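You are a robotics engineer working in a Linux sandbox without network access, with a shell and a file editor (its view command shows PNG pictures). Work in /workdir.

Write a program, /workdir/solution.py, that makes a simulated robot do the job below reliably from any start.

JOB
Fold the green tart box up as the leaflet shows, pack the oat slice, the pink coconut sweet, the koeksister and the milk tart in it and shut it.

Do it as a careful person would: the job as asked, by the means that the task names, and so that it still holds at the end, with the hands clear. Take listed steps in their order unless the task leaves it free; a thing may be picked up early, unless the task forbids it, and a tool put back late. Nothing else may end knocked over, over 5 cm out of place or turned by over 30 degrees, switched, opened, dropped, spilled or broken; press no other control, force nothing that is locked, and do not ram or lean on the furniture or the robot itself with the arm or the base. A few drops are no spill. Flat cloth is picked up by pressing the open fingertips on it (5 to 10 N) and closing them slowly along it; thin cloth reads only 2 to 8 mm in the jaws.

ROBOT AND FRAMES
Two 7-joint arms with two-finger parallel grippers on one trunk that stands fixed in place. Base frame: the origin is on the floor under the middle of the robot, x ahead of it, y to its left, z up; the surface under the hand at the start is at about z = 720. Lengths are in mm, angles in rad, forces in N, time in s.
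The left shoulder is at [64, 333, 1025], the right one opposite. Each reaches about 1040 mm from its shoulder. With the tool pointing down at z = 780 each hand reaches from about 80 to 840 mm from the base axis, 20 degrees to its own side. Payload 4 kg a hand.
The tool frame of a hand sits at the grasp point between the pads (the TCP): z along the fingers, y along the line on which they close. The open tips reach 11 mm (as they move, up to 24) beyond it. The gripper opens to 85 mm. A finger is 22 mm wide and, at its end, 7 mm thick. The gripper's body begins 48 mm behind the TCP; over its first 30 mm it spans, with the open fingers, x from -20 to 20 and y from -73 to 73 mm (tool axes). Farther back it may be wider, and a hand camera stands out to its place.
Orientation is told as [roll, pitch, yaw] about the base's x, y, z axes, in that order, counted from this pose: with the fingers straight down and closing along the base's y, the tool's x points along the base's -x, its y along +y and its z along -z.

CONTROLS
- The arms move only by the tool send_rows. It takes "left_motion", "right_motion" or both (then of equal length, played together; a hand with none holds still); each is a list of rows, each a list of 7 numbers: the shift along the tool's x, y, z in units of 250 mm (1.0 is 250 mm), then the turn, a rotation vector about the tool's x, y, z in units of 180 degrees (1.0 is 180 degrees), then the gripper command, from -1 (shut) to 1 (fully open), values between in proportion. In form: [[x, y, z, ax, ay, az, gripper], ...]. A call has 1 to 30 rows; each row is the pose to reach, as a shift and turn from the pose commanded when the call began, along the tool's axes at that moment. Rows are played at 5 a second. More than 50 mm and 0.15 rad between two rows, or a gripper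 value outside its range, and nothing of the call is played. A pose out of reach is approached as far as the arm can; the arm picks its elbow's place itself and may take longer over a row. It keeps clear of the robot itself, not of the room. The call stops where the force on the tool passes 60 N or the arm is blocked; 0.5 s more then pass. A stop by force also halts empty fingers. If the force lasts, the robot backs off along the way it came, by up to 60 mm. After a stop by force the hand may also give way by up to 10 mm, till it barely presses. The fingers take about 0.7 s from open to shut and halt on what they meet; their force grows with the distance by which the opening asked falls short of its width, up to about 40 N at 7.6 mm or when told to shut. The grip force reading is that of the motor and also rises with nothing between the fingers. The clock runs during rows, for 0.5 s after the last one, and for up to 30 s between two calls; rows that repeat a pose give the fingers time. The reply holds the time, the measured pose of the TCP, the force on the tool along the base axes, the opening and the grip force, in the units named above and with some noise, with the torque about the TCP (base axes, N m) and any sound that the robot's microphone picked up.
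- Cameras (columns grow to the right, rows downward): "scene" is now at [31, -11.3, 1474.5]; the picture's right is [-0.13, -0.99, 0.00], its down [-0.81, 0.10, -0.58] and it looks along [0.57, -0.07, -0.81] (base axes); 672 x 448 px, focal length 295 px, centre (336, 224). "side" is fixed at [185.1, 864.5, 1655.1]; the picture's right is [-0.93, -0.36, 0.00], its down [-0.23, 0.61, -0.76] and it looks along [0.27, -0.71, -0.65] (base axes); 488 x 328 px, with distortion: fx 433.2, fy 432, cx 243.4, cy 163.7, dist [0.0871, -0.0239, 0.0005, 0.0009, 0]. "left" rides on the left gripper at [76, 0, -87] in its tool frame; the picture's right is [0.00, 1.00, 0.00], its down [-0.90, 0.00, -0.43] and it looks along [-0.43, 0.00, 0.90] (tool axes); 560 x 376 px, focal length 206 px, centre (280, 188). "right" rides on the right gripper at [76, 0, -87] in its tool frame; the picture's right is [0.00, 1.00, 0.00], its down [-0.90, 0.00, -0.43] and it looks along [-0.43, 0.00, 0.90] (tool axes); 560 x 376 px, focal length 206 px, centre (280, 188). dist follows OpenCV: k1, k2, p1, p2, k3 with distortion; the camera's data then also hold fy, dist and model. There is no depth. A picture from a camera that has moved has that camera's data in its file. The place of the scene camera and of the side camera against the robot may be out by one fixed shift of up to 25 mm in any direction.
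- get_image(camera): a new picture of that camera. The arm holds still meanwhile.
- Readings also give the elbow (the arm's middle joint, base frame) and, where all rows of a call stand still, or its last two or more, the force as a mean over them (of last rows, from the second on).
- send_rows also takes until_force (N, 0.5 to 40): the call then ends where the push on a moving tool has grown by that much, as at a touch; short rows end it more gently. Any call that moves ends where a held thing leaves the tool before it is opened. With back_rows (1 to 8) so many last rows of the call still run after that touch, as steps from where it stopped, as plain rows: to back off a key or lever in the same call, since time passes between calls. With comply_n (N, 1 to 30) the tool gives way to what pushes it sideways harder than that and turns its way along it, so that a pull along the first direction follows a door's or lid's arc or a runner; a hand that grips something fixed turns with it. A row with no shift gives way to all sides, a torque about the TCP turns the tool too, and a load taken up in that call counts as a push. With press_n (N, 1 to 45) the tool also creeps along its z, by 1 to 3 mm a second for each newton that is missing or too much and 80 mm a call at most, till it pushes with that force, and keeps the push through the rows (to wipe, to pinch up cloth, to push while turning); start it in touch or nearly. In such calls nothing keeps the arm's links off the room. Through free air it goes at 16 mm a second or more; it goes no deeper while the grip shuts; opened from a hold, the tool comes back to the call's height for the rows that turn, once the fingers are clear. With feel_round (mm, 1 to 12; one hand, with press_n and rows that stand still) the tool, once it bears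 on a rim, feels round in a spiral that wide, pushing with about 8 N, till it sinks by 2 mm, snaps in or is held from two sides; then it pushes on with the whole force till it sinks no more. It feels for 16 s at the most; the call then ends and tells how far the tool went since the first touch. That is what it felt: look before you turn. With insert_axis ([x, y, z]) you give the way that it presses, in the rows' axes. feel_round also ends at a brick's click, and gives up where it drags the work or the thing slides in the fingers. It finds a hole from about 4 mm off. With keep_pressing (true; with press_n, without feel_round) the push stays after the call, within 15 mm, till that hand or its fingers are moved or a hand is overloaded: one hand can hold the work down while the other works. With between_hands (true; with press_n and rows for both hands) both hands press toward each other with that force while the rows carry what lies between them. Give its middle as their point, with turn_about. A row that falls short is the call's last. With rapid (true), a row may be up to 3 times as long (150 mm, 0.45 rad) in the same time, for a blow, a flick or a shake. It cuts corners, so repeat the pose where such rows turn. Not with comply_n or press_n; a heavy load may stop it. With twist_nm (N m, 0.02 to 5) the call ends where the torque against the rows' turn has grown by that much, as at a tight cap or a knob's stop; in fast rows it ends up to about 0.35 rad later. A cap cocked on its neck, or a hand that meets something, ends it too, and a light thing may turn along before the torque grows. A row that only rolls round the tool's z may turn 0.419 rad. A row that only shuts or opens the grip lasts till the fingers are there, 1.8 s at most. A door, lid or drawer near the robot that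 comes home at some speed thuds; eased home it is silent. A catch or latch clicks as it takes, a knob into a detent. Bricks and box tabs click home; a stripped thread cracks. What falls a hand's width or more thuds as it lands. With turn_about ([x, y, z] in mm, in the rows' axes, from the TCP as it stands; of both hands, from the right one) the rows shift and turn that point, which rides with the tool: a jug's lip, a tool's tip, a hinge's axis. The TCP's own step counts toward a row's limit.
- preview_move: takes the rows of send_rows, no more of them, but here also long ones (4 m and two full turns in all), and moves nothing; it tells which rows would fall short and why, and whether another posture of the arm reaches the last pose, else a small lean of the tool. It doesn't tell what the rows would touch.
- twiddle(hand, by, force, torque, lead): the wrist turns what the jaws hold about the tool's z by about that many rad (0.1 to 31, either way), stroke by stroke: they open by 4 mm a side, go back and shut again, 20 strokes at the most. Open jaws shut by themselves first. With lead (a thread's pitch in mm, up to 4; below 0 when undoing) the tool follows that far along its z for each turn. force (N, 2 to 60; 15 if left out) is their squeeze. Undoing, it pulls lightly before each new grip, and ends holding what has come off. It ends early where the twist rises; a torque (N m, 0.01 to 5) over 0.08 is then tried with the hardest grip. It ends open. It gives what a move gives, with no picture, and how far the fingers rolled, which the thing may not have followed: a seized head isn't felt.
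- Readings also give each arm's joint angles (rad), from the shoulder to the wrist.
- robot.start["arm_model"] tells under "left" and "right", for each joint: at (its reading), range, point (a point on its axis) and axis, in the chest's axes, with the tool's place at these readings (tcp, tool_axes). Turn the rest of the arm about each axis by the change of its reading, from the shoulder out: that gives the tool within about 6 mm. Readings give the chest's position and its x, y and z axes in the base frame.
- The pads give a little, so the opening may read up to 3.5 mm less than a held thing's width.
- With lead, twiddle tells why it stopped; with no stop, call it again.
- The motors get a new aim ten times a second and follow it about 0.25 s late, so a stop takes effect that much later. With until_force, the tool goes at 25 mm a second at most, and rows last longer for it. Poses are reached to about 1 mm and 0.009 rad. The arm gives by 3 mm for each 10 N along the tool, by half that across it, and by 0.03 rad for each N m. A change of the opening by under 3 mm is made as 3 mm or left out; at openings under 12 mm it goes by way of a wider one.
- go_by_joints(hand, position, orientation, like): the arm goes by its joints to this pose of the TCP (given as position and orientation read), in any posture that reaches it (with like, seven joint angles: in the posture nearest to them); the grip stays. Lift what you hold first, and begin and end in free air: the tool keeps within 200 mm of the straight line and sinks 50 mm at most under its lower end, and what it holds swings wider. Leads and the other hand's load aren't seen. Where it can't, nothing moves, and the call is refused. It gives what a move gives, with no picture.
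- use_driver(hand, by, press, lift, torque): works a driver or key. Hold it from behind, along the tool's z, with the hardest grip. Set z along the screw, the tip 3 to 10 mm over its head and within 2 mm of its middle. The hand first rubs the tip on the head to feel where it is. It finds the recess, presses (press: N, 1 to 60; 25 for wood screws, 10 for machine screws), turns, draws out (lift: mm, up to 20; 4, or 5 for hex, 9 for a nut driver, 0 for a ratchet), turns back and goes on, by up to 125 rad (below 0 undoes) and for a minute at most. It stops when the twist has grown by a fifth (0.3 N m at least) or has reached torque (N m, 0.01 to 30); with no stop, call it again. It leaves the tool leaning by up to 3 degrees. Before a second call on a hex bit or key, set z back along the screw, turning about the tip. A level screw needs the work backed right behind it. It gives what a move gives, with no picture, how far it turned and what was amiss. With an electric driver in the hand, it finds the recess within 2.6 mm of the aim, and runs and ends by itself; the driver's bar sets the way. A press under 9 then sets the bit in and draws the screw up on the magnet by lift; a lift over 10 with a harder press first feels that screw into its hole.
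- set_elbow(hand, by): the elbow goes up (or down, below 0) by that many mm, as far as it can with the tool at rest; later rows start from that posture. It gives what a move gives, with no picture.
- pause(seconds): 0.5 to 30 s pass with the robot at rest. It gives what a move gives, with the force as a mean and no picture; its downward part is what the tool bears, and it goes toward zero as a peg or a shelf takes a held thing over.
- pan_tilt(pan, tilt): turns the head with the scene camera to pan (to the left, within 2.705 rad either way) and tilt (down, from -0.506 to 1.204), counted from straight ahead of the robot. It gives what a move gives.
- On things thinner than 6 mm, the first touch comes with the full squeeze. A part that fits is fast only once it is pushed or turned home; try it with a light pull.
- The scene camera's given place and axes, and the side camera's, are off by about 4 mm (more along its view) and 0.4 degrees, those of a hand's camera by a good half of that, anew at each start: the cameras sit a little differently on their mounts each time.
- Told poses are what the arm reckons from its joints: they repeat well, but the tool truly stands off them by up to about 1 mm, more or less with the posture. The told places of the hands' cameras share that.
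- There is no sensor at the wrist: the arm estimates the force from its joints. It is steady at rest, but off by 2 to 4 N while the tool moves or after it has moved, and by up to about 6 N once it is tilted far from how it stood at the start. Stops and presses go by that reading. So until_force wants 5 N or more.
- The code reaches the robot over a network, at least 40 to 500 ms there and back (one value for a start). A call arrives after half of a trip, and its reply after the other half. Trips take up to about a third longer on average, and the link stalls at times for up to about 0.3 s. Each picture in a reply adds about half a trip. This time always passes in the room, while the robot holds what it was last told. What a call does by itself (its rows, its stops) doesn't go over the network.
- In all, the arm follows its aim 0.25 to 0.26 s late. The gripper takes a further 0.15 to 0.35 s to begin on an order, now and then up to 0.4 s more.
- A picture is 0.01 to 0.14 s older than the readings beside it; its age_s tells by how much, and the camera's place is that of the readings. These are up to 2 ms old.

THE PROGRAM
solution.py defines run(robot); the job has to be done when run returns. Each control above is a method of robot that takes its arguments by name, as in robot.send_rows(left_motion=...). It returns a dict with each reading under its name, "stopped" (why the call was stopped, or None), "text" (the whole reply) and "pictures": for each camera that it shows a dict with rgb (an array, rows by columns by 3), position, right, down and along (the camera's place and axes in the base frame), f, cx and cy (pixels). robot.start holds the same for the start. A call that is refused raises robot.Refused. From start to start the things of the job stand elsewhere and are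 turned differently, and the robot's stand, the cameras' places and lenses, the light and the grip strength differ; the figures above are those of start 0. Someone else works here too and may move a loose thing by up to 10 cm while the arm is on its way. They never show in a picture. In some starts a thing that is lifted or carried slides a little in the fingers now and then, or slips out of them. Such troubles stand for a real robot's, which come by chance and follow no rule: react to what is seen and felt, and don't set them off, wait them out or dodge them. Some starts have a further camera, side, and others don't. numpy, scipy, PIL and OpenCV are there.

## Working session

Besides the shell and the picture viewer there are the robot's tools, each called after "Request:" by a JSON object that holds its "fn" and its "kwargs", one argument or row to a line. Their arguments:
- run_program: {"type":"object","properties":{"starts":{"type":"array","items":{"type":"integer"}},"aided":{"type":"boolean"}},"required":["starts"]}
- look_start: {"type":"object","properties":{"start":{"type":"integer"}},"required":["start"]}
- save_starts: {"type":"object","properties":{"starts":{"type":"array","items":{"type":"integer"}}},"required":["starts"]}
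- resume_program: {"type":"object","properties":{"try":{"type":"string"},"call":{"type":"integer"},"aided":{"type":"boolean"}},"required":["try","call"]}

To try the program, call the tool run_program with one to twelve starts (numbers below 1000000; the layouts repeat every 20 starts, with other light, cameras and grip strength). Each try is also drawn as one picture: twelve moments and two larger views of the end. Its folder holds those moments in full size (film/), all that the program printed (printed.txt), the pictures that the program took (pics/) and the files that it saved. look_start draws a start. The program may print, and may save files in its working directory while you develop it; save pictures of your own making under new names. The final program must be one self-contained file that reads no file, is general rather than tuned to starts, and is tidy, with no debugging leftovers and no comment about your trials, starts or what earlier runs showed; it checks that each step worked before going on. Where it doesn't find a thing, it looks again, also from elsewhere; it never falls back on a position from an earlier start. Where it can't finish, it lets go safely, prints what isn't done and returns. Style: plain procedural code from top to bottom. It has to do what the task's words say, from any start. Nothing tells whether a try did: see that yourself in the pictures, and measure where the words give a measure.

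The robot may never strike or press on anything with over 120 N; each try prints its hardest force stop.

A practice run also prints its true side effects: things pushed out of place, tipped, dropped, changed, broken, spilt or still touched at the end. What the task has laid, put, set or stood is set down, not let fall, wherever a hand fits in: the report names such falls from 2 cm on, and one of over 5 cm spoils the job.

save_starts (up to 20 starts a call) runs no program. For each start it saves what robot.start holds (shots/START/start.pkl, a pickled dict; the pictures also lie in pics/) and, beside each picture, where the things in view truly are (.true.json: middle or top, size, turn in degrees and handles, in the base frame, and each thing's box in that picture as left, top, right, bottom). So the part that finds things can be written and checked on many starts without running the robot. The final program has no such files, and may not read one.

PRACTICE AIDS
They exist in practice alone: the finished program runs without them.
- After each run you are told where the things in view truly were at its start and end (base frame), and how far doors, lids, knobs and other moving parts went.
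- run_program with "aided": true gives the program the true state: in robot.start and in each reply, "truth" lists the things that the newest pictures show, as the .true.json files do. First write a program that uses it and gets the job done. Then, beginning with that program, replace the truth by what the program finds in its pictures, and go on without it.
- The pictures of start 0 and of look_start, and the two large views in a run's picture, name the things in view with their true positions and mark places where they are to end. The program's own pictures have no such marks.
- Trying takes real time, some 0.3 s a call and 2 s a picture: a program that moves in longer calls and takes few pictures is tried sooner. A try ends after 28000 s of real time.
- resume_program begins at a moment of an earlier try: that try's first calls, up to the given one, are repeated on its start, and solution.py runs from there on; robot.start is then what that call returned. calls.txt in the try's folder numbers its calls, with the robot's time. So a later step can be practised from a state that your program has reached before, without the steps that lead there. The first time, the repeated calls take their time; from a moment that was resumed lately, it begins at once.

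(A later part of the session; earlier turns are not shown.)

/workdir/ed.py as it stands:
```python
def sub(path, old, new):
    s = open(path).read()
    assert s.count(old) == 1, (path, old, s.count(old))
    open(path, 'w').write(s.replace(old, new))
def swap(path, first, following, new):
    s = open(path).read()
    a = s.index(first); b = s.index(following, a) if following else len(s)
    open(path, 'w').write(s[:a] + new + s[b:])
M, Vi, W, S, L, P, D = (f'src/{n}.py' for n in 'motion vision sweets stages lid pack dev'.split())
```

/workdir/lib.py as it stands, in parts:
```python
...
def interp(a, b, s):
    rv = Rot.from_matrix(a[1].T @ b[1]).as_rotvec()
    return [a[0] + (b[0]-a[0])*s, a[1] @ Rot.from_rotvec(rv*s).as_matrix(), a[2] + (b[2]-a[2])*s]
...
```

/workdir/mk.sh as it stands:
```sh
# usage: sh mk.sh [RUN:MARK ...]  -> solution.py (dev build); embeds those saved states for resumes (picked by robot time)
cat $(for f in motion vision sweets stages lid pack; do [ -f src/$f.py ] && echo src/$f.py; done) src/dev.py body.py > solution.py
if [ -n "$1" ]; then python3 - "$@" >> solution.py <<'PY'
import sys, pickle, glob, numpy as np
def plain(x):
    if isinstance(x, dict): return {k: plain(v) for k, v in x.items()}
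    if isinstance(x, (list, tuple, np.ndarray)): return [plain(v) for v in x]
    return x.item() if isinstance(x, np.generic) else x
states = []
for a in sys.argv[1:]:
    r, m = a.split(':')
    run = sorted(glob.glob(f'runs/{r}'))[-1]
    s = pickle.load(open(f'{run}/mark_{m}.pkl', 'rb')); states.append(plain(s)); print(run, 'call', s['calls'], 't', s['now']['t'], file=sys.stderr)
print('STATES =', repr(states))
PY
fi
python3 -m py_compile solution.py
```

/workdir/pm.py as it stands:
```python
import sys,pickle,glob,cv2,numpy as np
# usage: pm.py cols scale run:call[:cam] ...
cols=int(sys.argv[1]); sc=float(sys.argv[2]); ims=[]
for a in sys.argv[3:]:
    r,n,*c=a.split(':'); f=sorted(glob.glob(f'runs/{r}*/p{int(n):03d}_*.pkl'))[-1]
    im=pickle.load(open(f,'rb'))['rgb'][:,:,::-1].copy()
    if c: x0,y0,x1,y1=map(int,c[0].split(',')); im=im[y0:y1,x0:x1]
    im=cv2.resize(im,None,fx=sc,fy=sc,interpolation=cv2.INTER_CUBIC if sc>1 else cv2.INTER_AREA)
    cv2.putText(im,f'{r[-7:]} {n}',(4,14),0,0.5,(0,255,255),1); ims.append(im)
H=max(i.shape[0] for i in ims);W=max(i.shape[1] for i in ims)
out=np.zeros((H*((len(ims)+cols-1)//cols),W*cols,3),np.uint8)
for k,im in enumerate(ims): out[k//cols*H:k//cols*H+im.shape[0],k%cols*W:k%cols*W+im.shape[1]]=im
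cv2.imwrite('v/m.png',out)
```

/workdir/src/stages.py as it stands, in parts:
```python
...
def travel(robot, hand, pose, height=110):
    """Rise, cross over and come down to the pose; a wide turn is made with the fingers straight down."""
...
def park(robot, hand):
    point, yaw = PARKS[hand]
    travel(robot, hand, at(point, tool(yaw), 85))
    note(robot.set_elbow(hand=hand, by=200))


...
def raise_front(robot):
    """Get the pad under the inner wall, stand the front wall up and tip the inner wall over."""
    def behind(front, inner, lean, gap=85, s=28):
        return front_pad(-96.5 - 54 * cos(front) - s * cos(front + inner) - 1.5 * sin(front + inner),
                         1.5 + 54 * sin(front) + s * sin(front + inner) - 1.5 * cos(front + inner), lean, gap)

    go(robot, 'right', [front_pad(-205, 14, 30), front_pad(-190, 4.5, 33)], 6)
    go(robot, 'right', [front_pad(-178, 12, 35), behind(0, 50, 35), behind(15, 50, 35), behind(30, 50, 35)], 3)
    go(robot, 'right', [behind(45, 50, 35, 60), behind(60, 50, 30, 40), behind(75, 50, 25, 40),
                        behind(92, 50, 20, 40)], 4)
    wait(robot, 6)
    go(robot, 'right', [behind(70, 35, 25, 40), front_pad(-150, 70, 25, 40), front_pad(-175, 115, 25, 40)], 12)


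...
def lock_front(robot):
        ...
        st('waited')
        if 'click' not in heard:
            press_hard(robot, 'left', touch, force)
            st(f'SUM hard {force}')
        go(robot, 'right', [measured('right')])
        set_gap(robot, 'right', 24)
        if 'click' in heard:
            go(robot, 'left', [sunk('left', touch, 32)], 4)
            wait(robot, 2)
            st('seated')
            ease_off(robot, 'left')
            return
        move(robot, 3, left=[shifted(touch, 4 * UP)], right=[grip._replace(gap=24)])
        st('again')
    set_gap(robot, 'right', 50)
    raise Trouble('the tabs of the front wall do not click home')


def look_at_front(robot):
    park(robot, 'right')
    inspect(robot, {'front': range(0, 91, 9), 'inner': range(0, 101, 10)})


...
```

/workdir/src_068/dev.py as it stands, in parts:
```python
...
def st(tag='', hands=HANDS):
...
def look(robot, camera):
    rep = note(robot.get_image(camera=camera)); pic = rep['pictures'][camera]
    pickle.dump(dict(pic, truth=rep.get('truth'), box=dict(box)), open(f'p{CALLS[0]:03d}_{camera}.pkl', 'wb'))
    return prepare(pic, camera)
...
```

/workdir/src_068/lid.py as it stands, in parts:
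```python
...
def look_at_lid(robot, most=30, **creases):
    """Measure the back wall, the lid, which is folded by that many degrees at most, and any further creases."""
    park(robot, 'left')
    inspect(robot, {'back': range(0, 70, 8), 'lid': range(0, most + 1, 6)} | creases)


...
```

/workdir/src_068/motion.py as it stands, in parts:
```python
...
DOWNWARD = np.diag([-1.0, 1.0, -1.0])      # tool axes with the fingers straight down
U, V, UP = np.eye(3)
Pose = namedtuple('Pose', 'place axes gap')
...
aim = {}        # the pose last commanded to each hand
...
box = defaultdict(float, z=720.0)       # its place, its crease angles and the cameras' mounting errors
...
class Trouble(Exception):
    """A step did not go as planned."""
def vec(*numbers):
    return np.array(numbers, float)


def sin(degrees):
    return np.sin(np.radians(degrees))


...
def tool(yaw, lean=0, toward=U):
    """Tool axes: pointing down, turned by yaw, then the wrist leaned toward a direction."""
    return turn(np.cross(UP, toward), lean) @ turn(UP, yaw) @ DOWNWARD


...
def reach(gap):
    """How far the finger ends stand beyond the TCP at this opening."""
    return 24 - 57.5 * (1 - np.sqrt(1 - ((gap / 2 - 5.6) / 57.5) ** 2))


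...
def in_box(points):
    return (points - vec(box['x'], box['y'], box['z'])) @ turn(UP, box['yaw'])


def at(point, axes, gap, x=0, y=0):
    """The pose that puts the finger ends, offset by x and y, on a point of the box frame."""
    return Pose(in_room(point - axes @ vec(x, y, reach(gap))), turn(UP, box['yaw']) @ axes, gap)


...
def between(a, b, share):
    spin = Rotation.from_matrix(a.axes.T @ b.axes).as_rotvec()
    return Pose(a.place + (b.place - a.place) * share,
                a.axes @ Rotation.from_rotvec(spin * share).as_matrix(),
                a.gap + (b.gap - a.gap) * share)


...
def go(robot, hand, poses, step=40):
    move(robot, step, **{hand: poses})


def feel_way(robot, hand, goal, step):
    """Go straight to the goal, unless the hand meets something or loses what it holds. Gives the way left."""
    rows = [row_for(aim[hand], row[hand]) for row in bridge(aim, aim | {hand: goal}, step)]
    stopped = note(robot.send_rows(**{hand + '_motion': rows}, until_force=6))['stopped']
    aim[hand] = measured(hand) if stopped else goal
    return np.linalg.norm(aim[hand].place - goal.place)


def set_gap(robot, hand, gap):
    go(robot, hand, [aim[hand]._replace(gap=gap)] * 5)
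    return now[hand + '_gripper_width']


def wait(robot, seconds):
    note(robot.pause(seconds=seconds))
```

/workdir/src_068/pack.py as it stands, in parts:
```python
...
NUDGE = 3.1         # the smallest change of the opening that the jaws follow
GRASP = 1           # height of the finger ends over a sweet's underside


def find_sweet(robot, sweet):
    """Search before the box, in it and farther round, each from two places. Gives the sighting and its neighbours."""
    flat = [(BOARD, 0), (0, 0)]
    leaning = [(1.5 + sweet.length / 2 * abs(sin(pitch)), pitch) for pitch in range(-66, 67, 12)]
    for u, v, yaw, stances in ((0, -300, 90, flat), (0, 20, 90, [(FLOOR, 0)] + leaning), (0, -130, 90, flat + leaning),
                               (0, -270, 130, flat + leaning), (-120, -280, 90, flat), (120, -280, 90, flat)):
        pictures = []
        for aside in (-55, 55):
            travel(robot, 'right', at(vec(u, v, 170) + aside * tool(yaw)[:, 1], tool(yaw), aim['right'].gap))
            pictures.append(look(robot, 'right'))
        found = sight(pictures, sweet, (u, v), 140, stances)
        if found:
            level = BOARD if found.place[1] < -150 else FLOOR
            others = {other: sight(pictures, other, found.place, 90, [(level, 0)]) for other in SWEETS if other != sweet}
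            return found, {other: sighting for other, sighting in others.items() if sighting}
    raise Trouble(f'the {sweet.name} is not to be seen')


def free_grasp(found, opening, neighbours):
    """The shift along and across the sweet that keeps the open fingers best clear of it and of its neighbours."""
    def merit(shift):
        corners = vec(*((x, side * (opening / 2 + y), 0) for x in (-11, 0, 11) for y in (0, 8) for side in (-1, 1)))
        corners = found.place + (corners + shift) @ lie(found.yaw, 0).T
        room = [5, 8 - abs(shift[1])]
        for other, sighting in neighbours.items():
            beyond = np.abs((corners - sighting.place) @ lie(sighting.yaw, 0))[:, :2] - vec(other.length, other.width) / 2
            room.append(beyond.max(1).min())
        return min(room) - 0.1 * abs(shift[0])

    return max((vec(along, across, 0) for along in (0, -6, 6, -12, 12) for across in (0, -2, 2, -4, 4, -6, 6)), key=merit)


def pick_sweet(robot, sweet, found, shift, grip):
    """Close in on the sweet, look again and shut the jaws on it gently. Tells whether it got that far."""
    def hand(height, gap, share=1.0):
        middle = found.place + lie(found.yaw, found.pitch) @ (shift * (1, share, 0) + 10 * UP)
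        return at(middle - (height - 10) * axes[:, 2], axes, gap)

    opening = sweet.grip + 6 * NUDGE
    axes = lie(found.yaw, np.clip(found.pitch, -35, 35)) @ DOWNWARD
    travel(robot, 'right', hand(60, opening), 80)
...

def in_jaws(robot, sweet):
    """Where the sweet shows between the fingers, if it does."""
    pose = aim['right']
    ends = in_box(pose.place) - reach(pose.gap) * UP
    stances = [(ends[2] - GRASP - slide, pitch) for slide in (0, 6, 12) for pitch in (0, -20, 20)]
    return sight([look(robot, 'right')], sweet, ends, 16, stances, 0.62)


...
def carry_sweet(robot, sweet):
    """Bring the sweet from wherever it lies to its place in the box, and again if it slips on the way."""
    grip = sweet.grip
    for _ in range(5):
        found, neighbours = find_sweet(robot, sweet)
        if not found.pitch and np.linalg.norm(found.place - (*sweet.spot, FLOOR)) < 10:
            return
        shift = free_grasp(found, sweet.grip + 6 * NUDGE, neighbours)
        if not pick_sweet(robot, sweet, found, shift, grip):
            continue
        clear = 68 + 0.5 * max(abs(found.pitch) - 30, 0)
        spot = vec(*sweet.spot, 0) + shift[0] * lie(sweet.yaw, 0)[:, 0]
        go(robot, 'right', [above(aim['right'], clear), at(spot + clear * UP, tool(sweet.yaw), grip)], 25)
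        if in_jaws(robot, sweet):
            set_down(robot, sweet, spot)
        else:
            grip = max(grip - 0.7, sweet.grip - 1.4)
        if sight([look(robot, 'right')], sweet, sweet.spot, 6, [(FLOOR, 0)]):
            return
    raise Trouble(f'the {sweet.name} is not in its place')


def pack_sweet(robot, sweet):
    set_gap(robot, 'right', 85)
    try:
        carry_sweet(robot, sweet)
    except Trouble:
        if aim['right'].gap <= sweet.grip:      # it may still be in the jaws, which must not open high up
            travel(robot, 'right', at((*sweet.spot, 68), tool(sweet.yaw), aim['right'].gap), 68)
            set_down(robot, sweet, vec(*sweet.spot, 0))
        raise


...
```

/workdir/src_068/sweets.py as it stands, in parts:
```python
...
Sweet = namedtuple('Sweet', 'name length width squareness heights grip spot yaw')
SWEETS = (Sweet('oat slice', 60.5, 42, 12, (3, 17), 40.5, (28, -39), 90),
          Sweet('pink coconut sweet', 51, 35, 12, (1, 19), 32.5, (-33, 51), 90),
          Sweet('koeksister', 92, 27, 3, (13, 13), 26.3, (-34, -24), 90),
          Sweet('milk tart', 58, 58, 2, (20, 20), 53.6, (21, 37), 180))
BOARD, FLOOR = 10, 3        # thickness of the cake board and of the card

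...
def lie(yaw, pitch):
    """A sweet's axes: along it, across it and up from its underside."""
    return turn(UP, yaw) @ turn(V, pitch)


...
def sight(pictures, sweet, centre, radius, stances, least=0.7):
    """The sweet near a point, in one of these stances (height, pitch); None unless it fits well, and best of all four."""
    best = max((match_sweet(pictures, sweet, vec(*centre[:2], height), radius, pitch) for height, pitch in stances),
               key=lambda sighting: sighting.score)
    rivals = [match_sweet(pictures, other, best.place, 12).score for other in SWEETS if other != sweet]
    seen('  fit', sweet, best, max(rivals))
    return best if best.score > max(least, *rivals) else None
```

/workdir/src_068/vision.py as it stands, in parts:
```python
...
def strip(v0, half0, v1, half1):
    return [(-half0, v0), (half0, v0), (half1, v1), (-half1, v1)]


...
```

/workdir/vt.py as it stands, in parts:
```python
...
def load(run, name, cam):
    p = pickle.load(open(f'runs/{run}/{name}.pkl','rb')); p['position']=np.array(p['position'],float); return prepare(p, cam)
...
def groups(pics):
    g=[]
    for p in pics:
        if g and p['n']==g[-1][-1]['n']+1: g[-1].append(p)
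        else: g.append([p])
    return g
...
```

View /workdir/v/m.png

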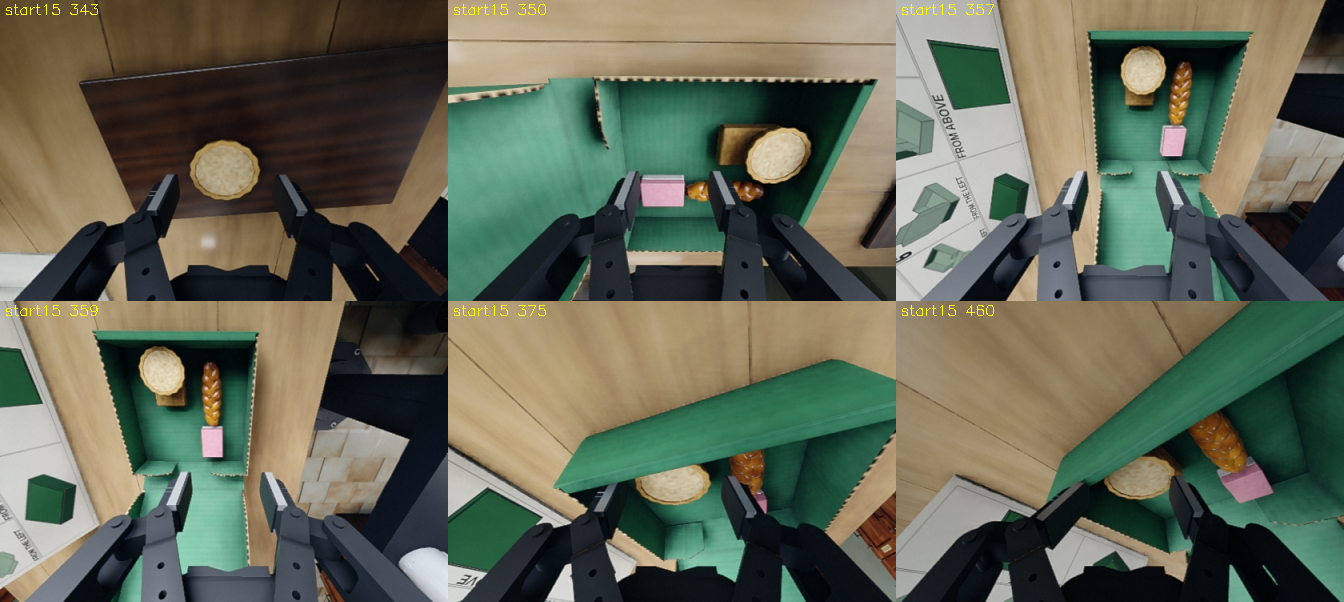

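```bash
cd /workdir && python3 - <<'E'
from ed import *
swap(P, "def find_sweet", "def in_jaws", '''def find_sweet(robot, sweet):
    """Search before the box, in it and farther round, each from two places. Gives the sighting and its neighbours."""
    flat = [(BOARD, 0), (0, 0)]
    piled = [(FLOOR + rise, 0) for rise in (0, TALL / 2, TALL - 1)]
    leaning = [(1.5 + sweet.length / 2 * abs(sin(pitch)), pitch) for pitch in range(-66, 67, 12)]
    for u, v, yaw, stances in ((0, -300, 90, flat), (0, 20, 90, piled + leaning), (0, -130, 90, flat + leaning),
                               (0, -270, 130, flat + leaning), (-120, -280, 90, flat), (120, -280, 90, flat)):
        pictures = []
        for aside in (-55, 55):
            travel(robot, 'right', at(vec(u, v, 170) + aside * tool(yaw)[:, 1], tool(yaw), aim['right'].gap))
            pictures.append(look(robot, 'right'))
        found = sight(pictures, sweet, (u, v), 140, stances)
        if found:
            levels = piled[:1] if within_walls(found) else flat
            others = {other: sight(pictures, other, found.place, 90, levels) for other in SWEETS if other != sweet}
            return found, {other: sighting for other, sighting in others.items() if sighting}
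    raise Trouble(f'the {sweet.name} is not to be seen')


def within_walls(found):
    return np.all(np.abs(found.place[:2]) < WALLS)


def over_sweet(found, shift, height, gap):
    """The pose with the finger ends that high over the sweet's underside, shifted along and across it."""
    axes = lie(found.yaw, np.clip(found.pitch, -35, 35)) @ DOWNWARD
    middle = found.place + lie(found.yaw, found.pitch) @ (shift + TALL / 2 * UP)
    return at(middle + (TALL / 2 - height) * axes[:, 2], axes, gap)


def room_for(pose, neighbours):
    """The least distance from the open fingers to the walls of the box and to the neighbouring sweets."""
    back, x, y, side = np.meshgrid(np.arange(0, 73, 6), np.linspace(-1, 1, 7), np.linspace(0, 1, 6), (-1, 1))
    fingers = np.stack([x * (11 + back / 8), side * (pose.gap / 2 + y * np.interp(back, (18, 51), (8, 31))),
                        reach(pose.gap) - back], -1)
    points = in_box(pose.place + fingers.reshape(-1, 3) @ pose.axes.T)
    room = np.maximum(np.abs(np.max(np.abs(points[:, :2]) - WALLS, 1)) - 5, points[:, 2] - 54).min()
    for other, sighting in neighbours.items():
        local = (points - sighting.place - TALL / 2 * UP) @ lie(sighting.yaw, 0)
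        room = min(room, np.max(np.abs(local) - vec(other.length, other.width, TALL) / 2, 1).min())
    return room


def free_grasp(sweet, found, neighbours):
    """The turn and the shift of the hand that keep its open fingers best clear of the sweet and of all else."""
    def merit(grasp):
        turned, (along, across, _) = grasp
        room = room_for(over_sweet(*grasp, GRASP, sweet.grip + 6 * NUDGE), neighbours)
        return min(5, room, 8 - abs(across)) - 0.1 * abs(along) - 0.01 * abs(turned.yaw - found.yaw)

    round_ = sweet.length == sweet.width
    yaws = range(30, 181, 15) if round_ and not found.pitch else [found.yaw]
    best = max(((found._replace(yaw=yaw), vec(along, across, 0)) for yaw in yaws
                for along in ((0, -5, 5) if round_ else (0, -6, 6, -12, 12)) for across in (0, -2, 2, -4, 4, -6, 6)),
               key=merit)
    st(f'grasp {best[0].yaw:.0f} {best[1]} {merit(best):.1f}', ())
    if merit(best) < -4:
        raise Trouble(f'there is no room for the fingers beside the {sweet.name}')
    return best


def pick_sweet(robot, sweet, found, shift, grip):
    """Close in on the sweet, look again and shut the jaws on it gently. Tells whether it got that far."""
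    opening = sweet.grip + 6 * NUDGE
    travel(robot, 'right', over_sweet(found, shift, 60, opening), 80)
    go(robot, 'right', [over_sweet(found, shift, 32, opening)], 10)
    if not within_walls(found):
        near = sight([look(robot, 'right')], sweet, found.place, 8, [(found.place[2], found.pitch)])
        if not near or np.linalg.norm(near.place - found.place) > 6:
            return False
        if sweet.length > sweet.width and abs(sin(near.yaw - found.yaw)) > 0.2:
            return False
        found = found._replace(place=near.place)
    go(robot, 'right', [over_sweet(found, shift, 30, opening)])
    short = feel_way(robot, 'right', over_sweet(found, shift, GRASP, opening), 2)
    st(f'down {short:.1f}')
    if short > 9:
        return False
    height = GRASP + short
    go(robot, 'right', [over_sweet(found, shift * (1, max(k - 2, 0) / 4, 0), height, grip + k * NUDGE)
                        for k in (5, 4, 3, 2, 1, 0) for _ in range(4)])
    st('grip')
    go(robot, 'right', [over_sweet(found, shift * U, height + 15, grip)], 5)
    return True


''')
sub(P, "        shift = free_grasp(found, sweet.grip + 6 * NUDGE, neighbours)\n", "        found, shift = free_grasp(sweet, found, neighbours)\n")
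sub(P, "    set_gap(robot, 'right', 85)\n    try:", "    park(robot, 'right')\n    look_at_lid(robot)\n    try:")
sub(P, "GRASP = 1           # height of the finger ends over a sweet's underside\n", "GRASP = 1           # height of the finger ends over a sweet's underside\nWALLS = (91.5, 93)  # from the floor's middle to the middle of the walls\n")
sub(W, "BOARD, FLOOR = 10, 3        # thickness of the cake board and of the card", "BOARD, FLOOR, TALL = 10, 3, 20      # thickness of the cake board, of the card and of the sweets")
sub(W, "40.5, (28, -39), 90)", "40.5, (28, -42), 90)")
sub(W, "32.5, (-33, 51), 90)", "32.5, (-33, 53), 90)")
sub(W, "26.3, (-34, -24), 90)", "26.3, (-34, -28), 90)")
sub(W, "53.6, (21, 37), 180)", "52.8, (21, 34), 180)")
sub(W, "               key=lambda sighting: sighting.score)", "               key=lambda sighting: sighting.score - 0.03 * bool(sighting.pitch))")
sub(S, "            wait(robot, 2)\n", "            wait(robot, 6)\n")
E
cat vt.py | head -30; python3 - <<'E'
import re,glob,numpy as np,collections
d=collections.defaultdict(list)
for f in sorted(glob.glob('/workdir/runs/068_start*/log.txt')):
    if 'start15' in f: continue
    k=0
    for l in open(f):
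        m=re.match(r'#\d+ seen n(\d+) ([-\d.]+),([-\d.]+),([-\d.]+) \(([-\d]+),([-\d]+),([-\d]+)\)',l)
        if m:
            v=list(map(float,m.groups())); d[k].append((v[0],v[1]-v[4],v[2]-v[5])); k+=1
for k,v in d.items():
    v=np.array(v); print(k,'n',int(v[:,0].min()),'dx',v[:,1].min().round(1),v[:,1].max().round(1),'dy',v[:,2].min().round(1),v[:,2].max().round(1), end=' | ')
E
```

```text
import sys, pickle, time
exec(open('src/motion.py').read()); exec(open('src/vision.py').read()); exec(open('src/sweets.py').read())
np.set_printoptions(suppress=True, precision=1, linewidth=200)
def load(run, name, cam):
    p = pickle.load(open(f'runs/{run}/{name}.pkl','rb')); p['position']=np.array(p['position'],float); return prepare(p, cam)
def draw(pic, radius=2.5, sc=2):
    im = cv2.resize(pic['rgb'][:,:,::-1].copy(), None, fx=sc, fy=sc, interpolation=cv2.INTER_CUBIC)
    for n, f, px in faces(pic, box)[0]:
        cv2.polylines(im, [np.int32(np.clip((px+0.5)*sc-0.5,-5000,5000)*8)], True, (0,255,255), 1, cv2.LINE_AA, 3)
    for e in edge_marks(pic, box, radius)[3]:
        cv2.circle(im, tuple(np.int32(((e+0.5)*sc-0.5)*8)), 8, (0,0,255), -1, cv2.LINE_AA, 3)
    return im
import glob, os
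ABBR = {'near side': 'ls', 'far side': 'rs', 'near front ear': 'lfe', 'near back ear': 'lbe', 'far front ear': 'rfe', 'far back ear': 'rbe', 'front': 'fw', 'ridge': 'wt', 'inner': 'iw', 'back': 'bw', 'lid': 'l', 'near wing': 'llw', 'far wing': 'rlw', 'flap': 'lf'}
def pics_of(run):
    out=[]
    for f in sorted(glob.glob(f'runs/{run}/p[0-9]*.pkl')):
        n=os.path.basename(f)[:-4]; p=load(run,n,n.split('_')[1]); p['n']=int(n[1:4]); out.append(p)
    return out
def groups(pics):
    g=[]
    for p in pics:
        if g and p['n']==g[-1][-1]['n']+1: g[-1].append(p)
        else: g.append([p])
    return g
def tstate(ps):
    t={}
    for p in ps:
        for o in p['truth'] or []:
            if o['name']=='green tart box': t.update(x=o['centre'][0],y=o['centre'][1],yaw=o['yaw'])
0 n 186 dx -2.1 2.2 dy -4.7 -0.7 | 1 n 215 dx -2.5 1.7 dy -4.6 -0.3 | 2 n 287 dx -1.3 0.4 dy -1.4 0.8 | 3 n 299 dx -1.9 0.7 dy -1.3 0.8 | 4 n 224 dx -1.9 0.5 dy -1.5 1.0 | 5 n 234 dx -1.4 1.0 dy -1.8 1.0 | 6 n 215 dx -2.1 1.7 dy -2.8 1.5 | 7 n 217 dx -2.3 2.7 dy -1.9 1.5 | 8 n 318 dx -0.9 1.6 dy -2.0 0.6 | 9 n 210 dx -2.3 2.5 dy -2.1 1.3 | 10 n 227 dx -2.4 2.5 dy -3.1 1.0 | 11 n 335 dx -1.1 1.5 dy -0.9 1.4 | 12 n 331 dx -1.3 1.5 dy -0.9 1.5 | 13 n 241 dx -0.9 1.3 dy -1.5 2.5 | 14 n 220 dx -1.1 0.4 dy -0.2 3.0 | 15 n 227 dx -1.2 0.8 dy -0.3 3.1 | 16 n 237 dx -1.4 0.4 dy -0.1 3.1 | 17 n 223 dx -1.2 0.6 dy 0.0 3.3 | 18 n 295 dx -1.1 1.0 dy -0.7 1.3 | 19 n 289 dx -0.5 0.9 dy -1.0 1.0 | 20 n 404 dx -0.6 1.5 dy -0.8 2.6 | 
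```

```bash
cd /workdir && cat > t7.py <<'E'
exec(open('vt.py').read())
for f in ('stages','lid','pack'): exec(open(f'src/{f}.py').read())
def seen(tag, sweet, s, rival): print(f'{tag} {sweet.name[:4]} {s.score:.2f}/{rival:.2f} {s.place} y{s.yaw:.0f} p{s.pitch}')
def st(tag, *a): print(tag)
def travel(*a): pass
def case(run, calls, sweet, skip):
    pics = [load(run, f'p{c:03d}_right', 'right') for c in calls]
    box.update(pics[0]['box']); aim['right'] = Pose(0, 0, 85)
    it = iter(pics); globals()['look'] = lambda r, c: next(it)
    t=time.time(); found, nb = find_sweet(None, sweet); print('t', round(time.time()-t,1)); free_grasp(sweet, found, nb); print('t', round(time.time()-t,1))
case('068_start15', (353,355,357,359), SWEETS[3], 0)
case('068_start15', (269,271), SWEETS[0], 0)
case('068_start15', (309,311), SWEETS[2], 0)
case('063_start2', (375,377,379,381), SWEETS[3], 0)
E
python3 t7.py
```

```text
  fit milk 0.36/0.51 [  99.8 -266.8    0. ] y90 p0
  fit milk 0.99/0.62 [ 26.8 -56.8  22. ] y90 p0
  fit oat  0.62/0.76 [ 30.5 -57.    3. ] y92 p0
  fit pink 0.52/0.25 [-34.  40.   3.] y87 p0
  fit koek 0.92/0.41 [-34. -23.   3.] y90 p0
t 13.3
grasp 90 [ 0. -2.  0.] 5.0
t 13.4
  fit oat  0.99/0.50 [ -38.8 -322.8   10. ] y92 p0
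  fit pink 1.00/0.15 [-104.5 -329.5   10. ] y103 p0
  fit koek 0.95/0.54 [  25.  -316.5   10. ] y100 p0
  fit milk 0.52/0.81 [ -42. -327.    0.] y90 p0
t 3.5
grasp 92 [0. 0. 0.] 5.0
t 3.5
  fit koek 0.95/0.53 [  24.8 -316.2   10. ] y100 p0
  fit oat  0.62/0.85 [ 103.5 -303.5    0. ] y119 p0
  fit pink 0.27/0.49 [  57.5 -327.     0. ] y103 p0
  fit milk 0.94/0.57 [  94. -309.   10.] y90 p0
t 3.5
grasp 100 [0. 0. 0.] 5.0
t 3.5
  fit milk 0.32/0.50 [ -99.2 -284.2    0. ] y90 p0
  fit milk 0.94/0.55 [19.2 36.2  3. ] y90 p0
  fit oat  0.96/0.48 [ 29. -42.   3.] y91 p0
  fit pink 0.94/0.23 [-33.   50.5   3. ] y92 p0
  fit koek 0.89/0.34 [-34. -24.   3.] y90 p0
t 13.3
grasp 135 [-5.  4.  0.] -0.8
t 13.4
```

```bash
cd /workdir && cat > body_drop.py <<'E'
_go = go
def go(robot, hand, poses, step=40):
    if hand == 'right' and step == 25 and len(poses) == 2 and DROPS:
        name = min(SWEETS, key=lambda s: abs(s.grip - poses[0].gap)).name[:4].strip()
        if name in DROPS:
            a, b = (in_box(p.place)[1] for p in poses)
            mid = between(*poses, (DROPS.pop(name) - a) / (b - a))
            _go(robot, hand, [poses[0], mid] + [mid._replace(gap=mid.gap + 8)] * 4 + [mid, poses[1]], step)
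            print('DROPPED', name)
            return
    _go(robot, hand, poses, step)
E
(echo "DROPS = dict(oat=-103, pink=-62, koek=-112, milk=-112)"; cat body_drop.py) > body.py; sh mk.sh 068_start15:s7
```

```text
runs/068_start15 call 266 t 707.9
```

Request:
{"fn": "resume_program", "kwargs": {
  "try": "068_start15",
  "call": 266,
  "aided": true
}}

```text
start 15: the program ran to its end; ended at 1064 s after 150 calls; force stops 0; side effects: oat slice was dropped, not set down; oat slice was let fall 6 cm into its place; picture: runs/069_start15/film.png
truly, at the start (base frame, mm): green tart box middle [600.0, -29.0, 721.0], turned 0.0 degrees; oat slice middle [562.0, -351.0, 739.0], turned -89.0 degrees; green tart box inside top [600.0, -27.0, 723.0], turned 0.0 degrees; pink coconut sweet middle [496.0, -358.0, 740.0], turned -77.0 degrees; koeksister middle [625.0, -344.0, 740.0], turned -80.0 degrees; milk tart middle [695.0, -337.0, 740.0], turned -84.0 degrees; green tart box left side middle [483.0, -29.0, 721.0], turned to 0.0 degrees (shut 90.0, open 0.0); cake board middle [598.0, -347.0, 725.0], turned -84.0 degrees; green tart box left back ear middle [483.0, 93.0, 721.0], turned to 0.0 degrees (shut 90.0, open 0.0); green tart box left front ear middle [483.0, -151.0, 721.0], turned to -0.0 degrees (shut 90.0, open 0.0); green tart box inner wall middle [600.0, -208.0, 721.0], turned to 0.0 degrees (shut 90.0, open 0.0); green tart box left lid wing middle [493.0, 214.0, 721.0], turned to 0.0 degrees (shut 90.0, open 0.0); green tart box wall top middle [600.0, -180.0, 721.0], turned to -0.0 degrees (shut 90.0, open 0.0); green tart box back wall middle [600.0, 93.0, 721.0], turned to -0.0 degrees (shut 90.0, open 0.0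); green tart box front wall middle [600.0, -151.0, 721.0], turned to -0.0 degrees (shut 90.0, open 0.0); green tart box lid middle [600.0, 210.0, 721.0], turned to 0.0 degrees (shut 90.0, open 0.0)
truly, at the end (base frame, mm): green tart box middle [600.0, -28.0, 721.0], turned 0.0 degrees; oat slice middle [613.0, -176.0, 729.0], turned 90.0 degrees; green tart box inside top [600.0, -26.0, 723.0], turned 0.0 degrees; pink coconut sweet middle [496.0, -358.0, 740.0], turned -77.0 degrees; koeksister middle [625.0, -344.0, 740.0], turned -80.0 degrees; milk tart middle [695.0, -337.0, 740.0], turned -84.0 degrees; green tart box lid flap middle [600.0, 199.0, 925.0], turned to 65.8 degrees (shut 90.0, open 0.0); green tart box wall top middle [600.0, -121.0, 773.0], turned to 86.5 degrees (shut 90.0, open 0.0); green tart box front wall middle [600.0, -124.0, 747.0], turned to 89.4 degrees (shut 90.0, open 0.0); green tart box inner wall middle [600.0, -117.0, 748.0], turned to 92.7 degrees (shut 90.0, open 0.0); green tart box right front ear middle [663.0, -121.0, 747.0], turned to 89.6 degrees (shut 90.0, open 0.0); green tart box left front ear middle [538.0, -121.0, 747.0], turned to 89.6 degrees (shut 90.0, open 0.0); green tart box lid middle [600.0, 159.0, 831.0], turned to 14.4 degrees (shut 90.0, open 0.0); cake board middle [598.0, -347.0, 725.0], turned -84.0 degrees; green tart box left lid wing middle [513.0, 144.0, 845.0], turned to 90.3 degrees (shut 90.0, open 0.0); green tart box right lid wing middle [686.0, 144.0, 845.0], turned to 91.1 degrees (shut 90.0, open 0.0)
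truly, parts that move: green tart box left side turns from 90 (shut) to 0 (open) degrees: 0 at the start, 0 to 137.2 on the way, 90.1 at the end; green tart box left back ear turns from 90 (shut) to 0 (open) degrees: 0 at the start, -5.5 to 150.3 on the way, 87.3 at the end; green tart box left front ear turns from 90 (shut) to 0 (open) degrees: -0 at the start, -5.5 to 150.9 on the way, 89.6 at the end; green tart box inner wall turns from 90 (shut) to 0 (open) degrees: 0 at the start, 0 to 131.1 on the way, 92.7 at the end; green tart box left lid wing turns from 90 (shut) to 0 (open) degrees: 0 at the start, -0.1 to 152.1 on the way, 90.3 at the end; green tart box wall top turns from 90 (shut) to 0 (open) degrees: -0 at the start, -0.3 to 90.7 on the way, 86.5 at the end; green tart box back wall turns from 90 (shut) to 0 (open) degrees: -0 at the start, -0.2 to 90.5 on the way, 41.4 at the end; green tart box front wall turns from 90 (shut) to 0 (open) degrees: -0 at the start, -0 to 90.6 on the way, 89.4 at the end
Setback: the oat slice is not to be seen.
Setback: the oat slice is not to be seen.
Setback: the oat slice is not to be seen.
Not done: pack the oat slice; pack the pink coconut sweet; pack the koeksister; pack the milk tart; shut the lid.
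```

```bash
cd /workdir && cat > pl.sh <<'E'
grep -v "fit.* 0\.[0-6][0-9]/" $1/log.txt | awk '/^== s/{k=substr($2,2)+0} {print}' | sed -E 's/ +/ /g; s/\. / /g; s/\[ /[/g' | cut -c1-115
E
sh pl.sh runs/069_start15 | grep -v -E "behind|upright| 35 | 58 |backed|tucked|entered|caught" | head -90
```

```text
#273 seen n294 598.6,-26.1,0.4 (600,-28,0) bw 42(nan) l 14(14)
#277 fit oat 0.99/0.52 [-38.8 -322.8 10 ] y91 p0 true [-38.7 -324.7 10 ] t0
#277 fit pink 1.00/0.15 [-105 -330 10.] y102 p0 true [-104.7 -331.3 10 ] t0
#277 fit koek 0.95/0.53 [24.5 -316.5 10 ] y100 p0 true [24.4 -318.1 10 ] t0
#277 grasp 91 [0 0 0.] 5.0 B600,-28,0
#281 fit oat 0.99/0.56 [-39 -323 10.] y91 p0 true [-38.7 -324.7 10 ] t0
#283 down 0.0 | r -39,-323,11 F1,0,1 w59.1 B600,-28,0
#284 grip | r -39,-323,11 F1,-0,-0 w42.1 B600,-28,0
DROPPED oat
 ! #309 right hand OOR: row 10 (row 10: joint 4 at its end (1 is at the shoulder); short by 7.0 mm and 0.0 rad)
#316 set 0.0 | r 28,-41,4 F2,-0,1 w40.8 B600,-28,0
Setback: the oat slice is not to be seen.
#318 at trouble | r 28,-42,84 F-1,-0,-0 w49.7 B600,-28,0
#337 seen n308 598.8,-26.3,0.4 (600,-28,0) bw 41(nan) l 14(14)
Setback: the oat slice is not to be seen.
#361 at trouble | r 64,-279,169 F2,-0,1 w83.2 B600,-28,0
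#380 seen n307 598.6,-26.2,0.4 (600,-28,0) bw 42(nan) l 14(14)
Setback: the oat slice is not to be seen.
#404 at trouble | r 65,-280,170 F2,-2,0 w83.2 B600,-28,0
== s8 #416 t1064
Not done: pack the oat slice; pack the pink coconut sweet; pack the koeksister; pack the milk tart; shut the lid.
```

```bash
cd /workdir && grep -E "^#(29|30|31)[0-9] +fit" runs/069_start15/log.txt | cut -c1-110; python3 pm.py 3 0.75 069_start15:290 069_start15:296 069_start15:298 069_start15:300 069_start15:302 069_start15:304
```

```text
#292   fit oat  0.63/0.85 [ 102.8 -303.8    0. ] y116 p0 true [  13.5 -150.     0. ] t180
#296   fit oat  0.47/0.33 [ -34.2 -102.8   21.7] y90 p-42 true [  13.5 -150.     0. ] t180
#300   fit oat  0.55/0.39 [  11.2 -149.8    4.7] y89 p6 true [  13.5 -150.     0. ] t180
#304   fit oat  0.67/0.82 [  98.2 -305.8    0. ] y141 p0 true [  13.5 -150.     0. ] t180
#308   fit oat  0.48/0.81 [  21.2 -301.2    0. ] y103 p0 true [  13.5 -150.     0. ] t180
#312   fit oat  0.60/0.82 [  95.2 -306.2    0. ] y96 p0 true [  13.5 -150.     0. ] t180
```

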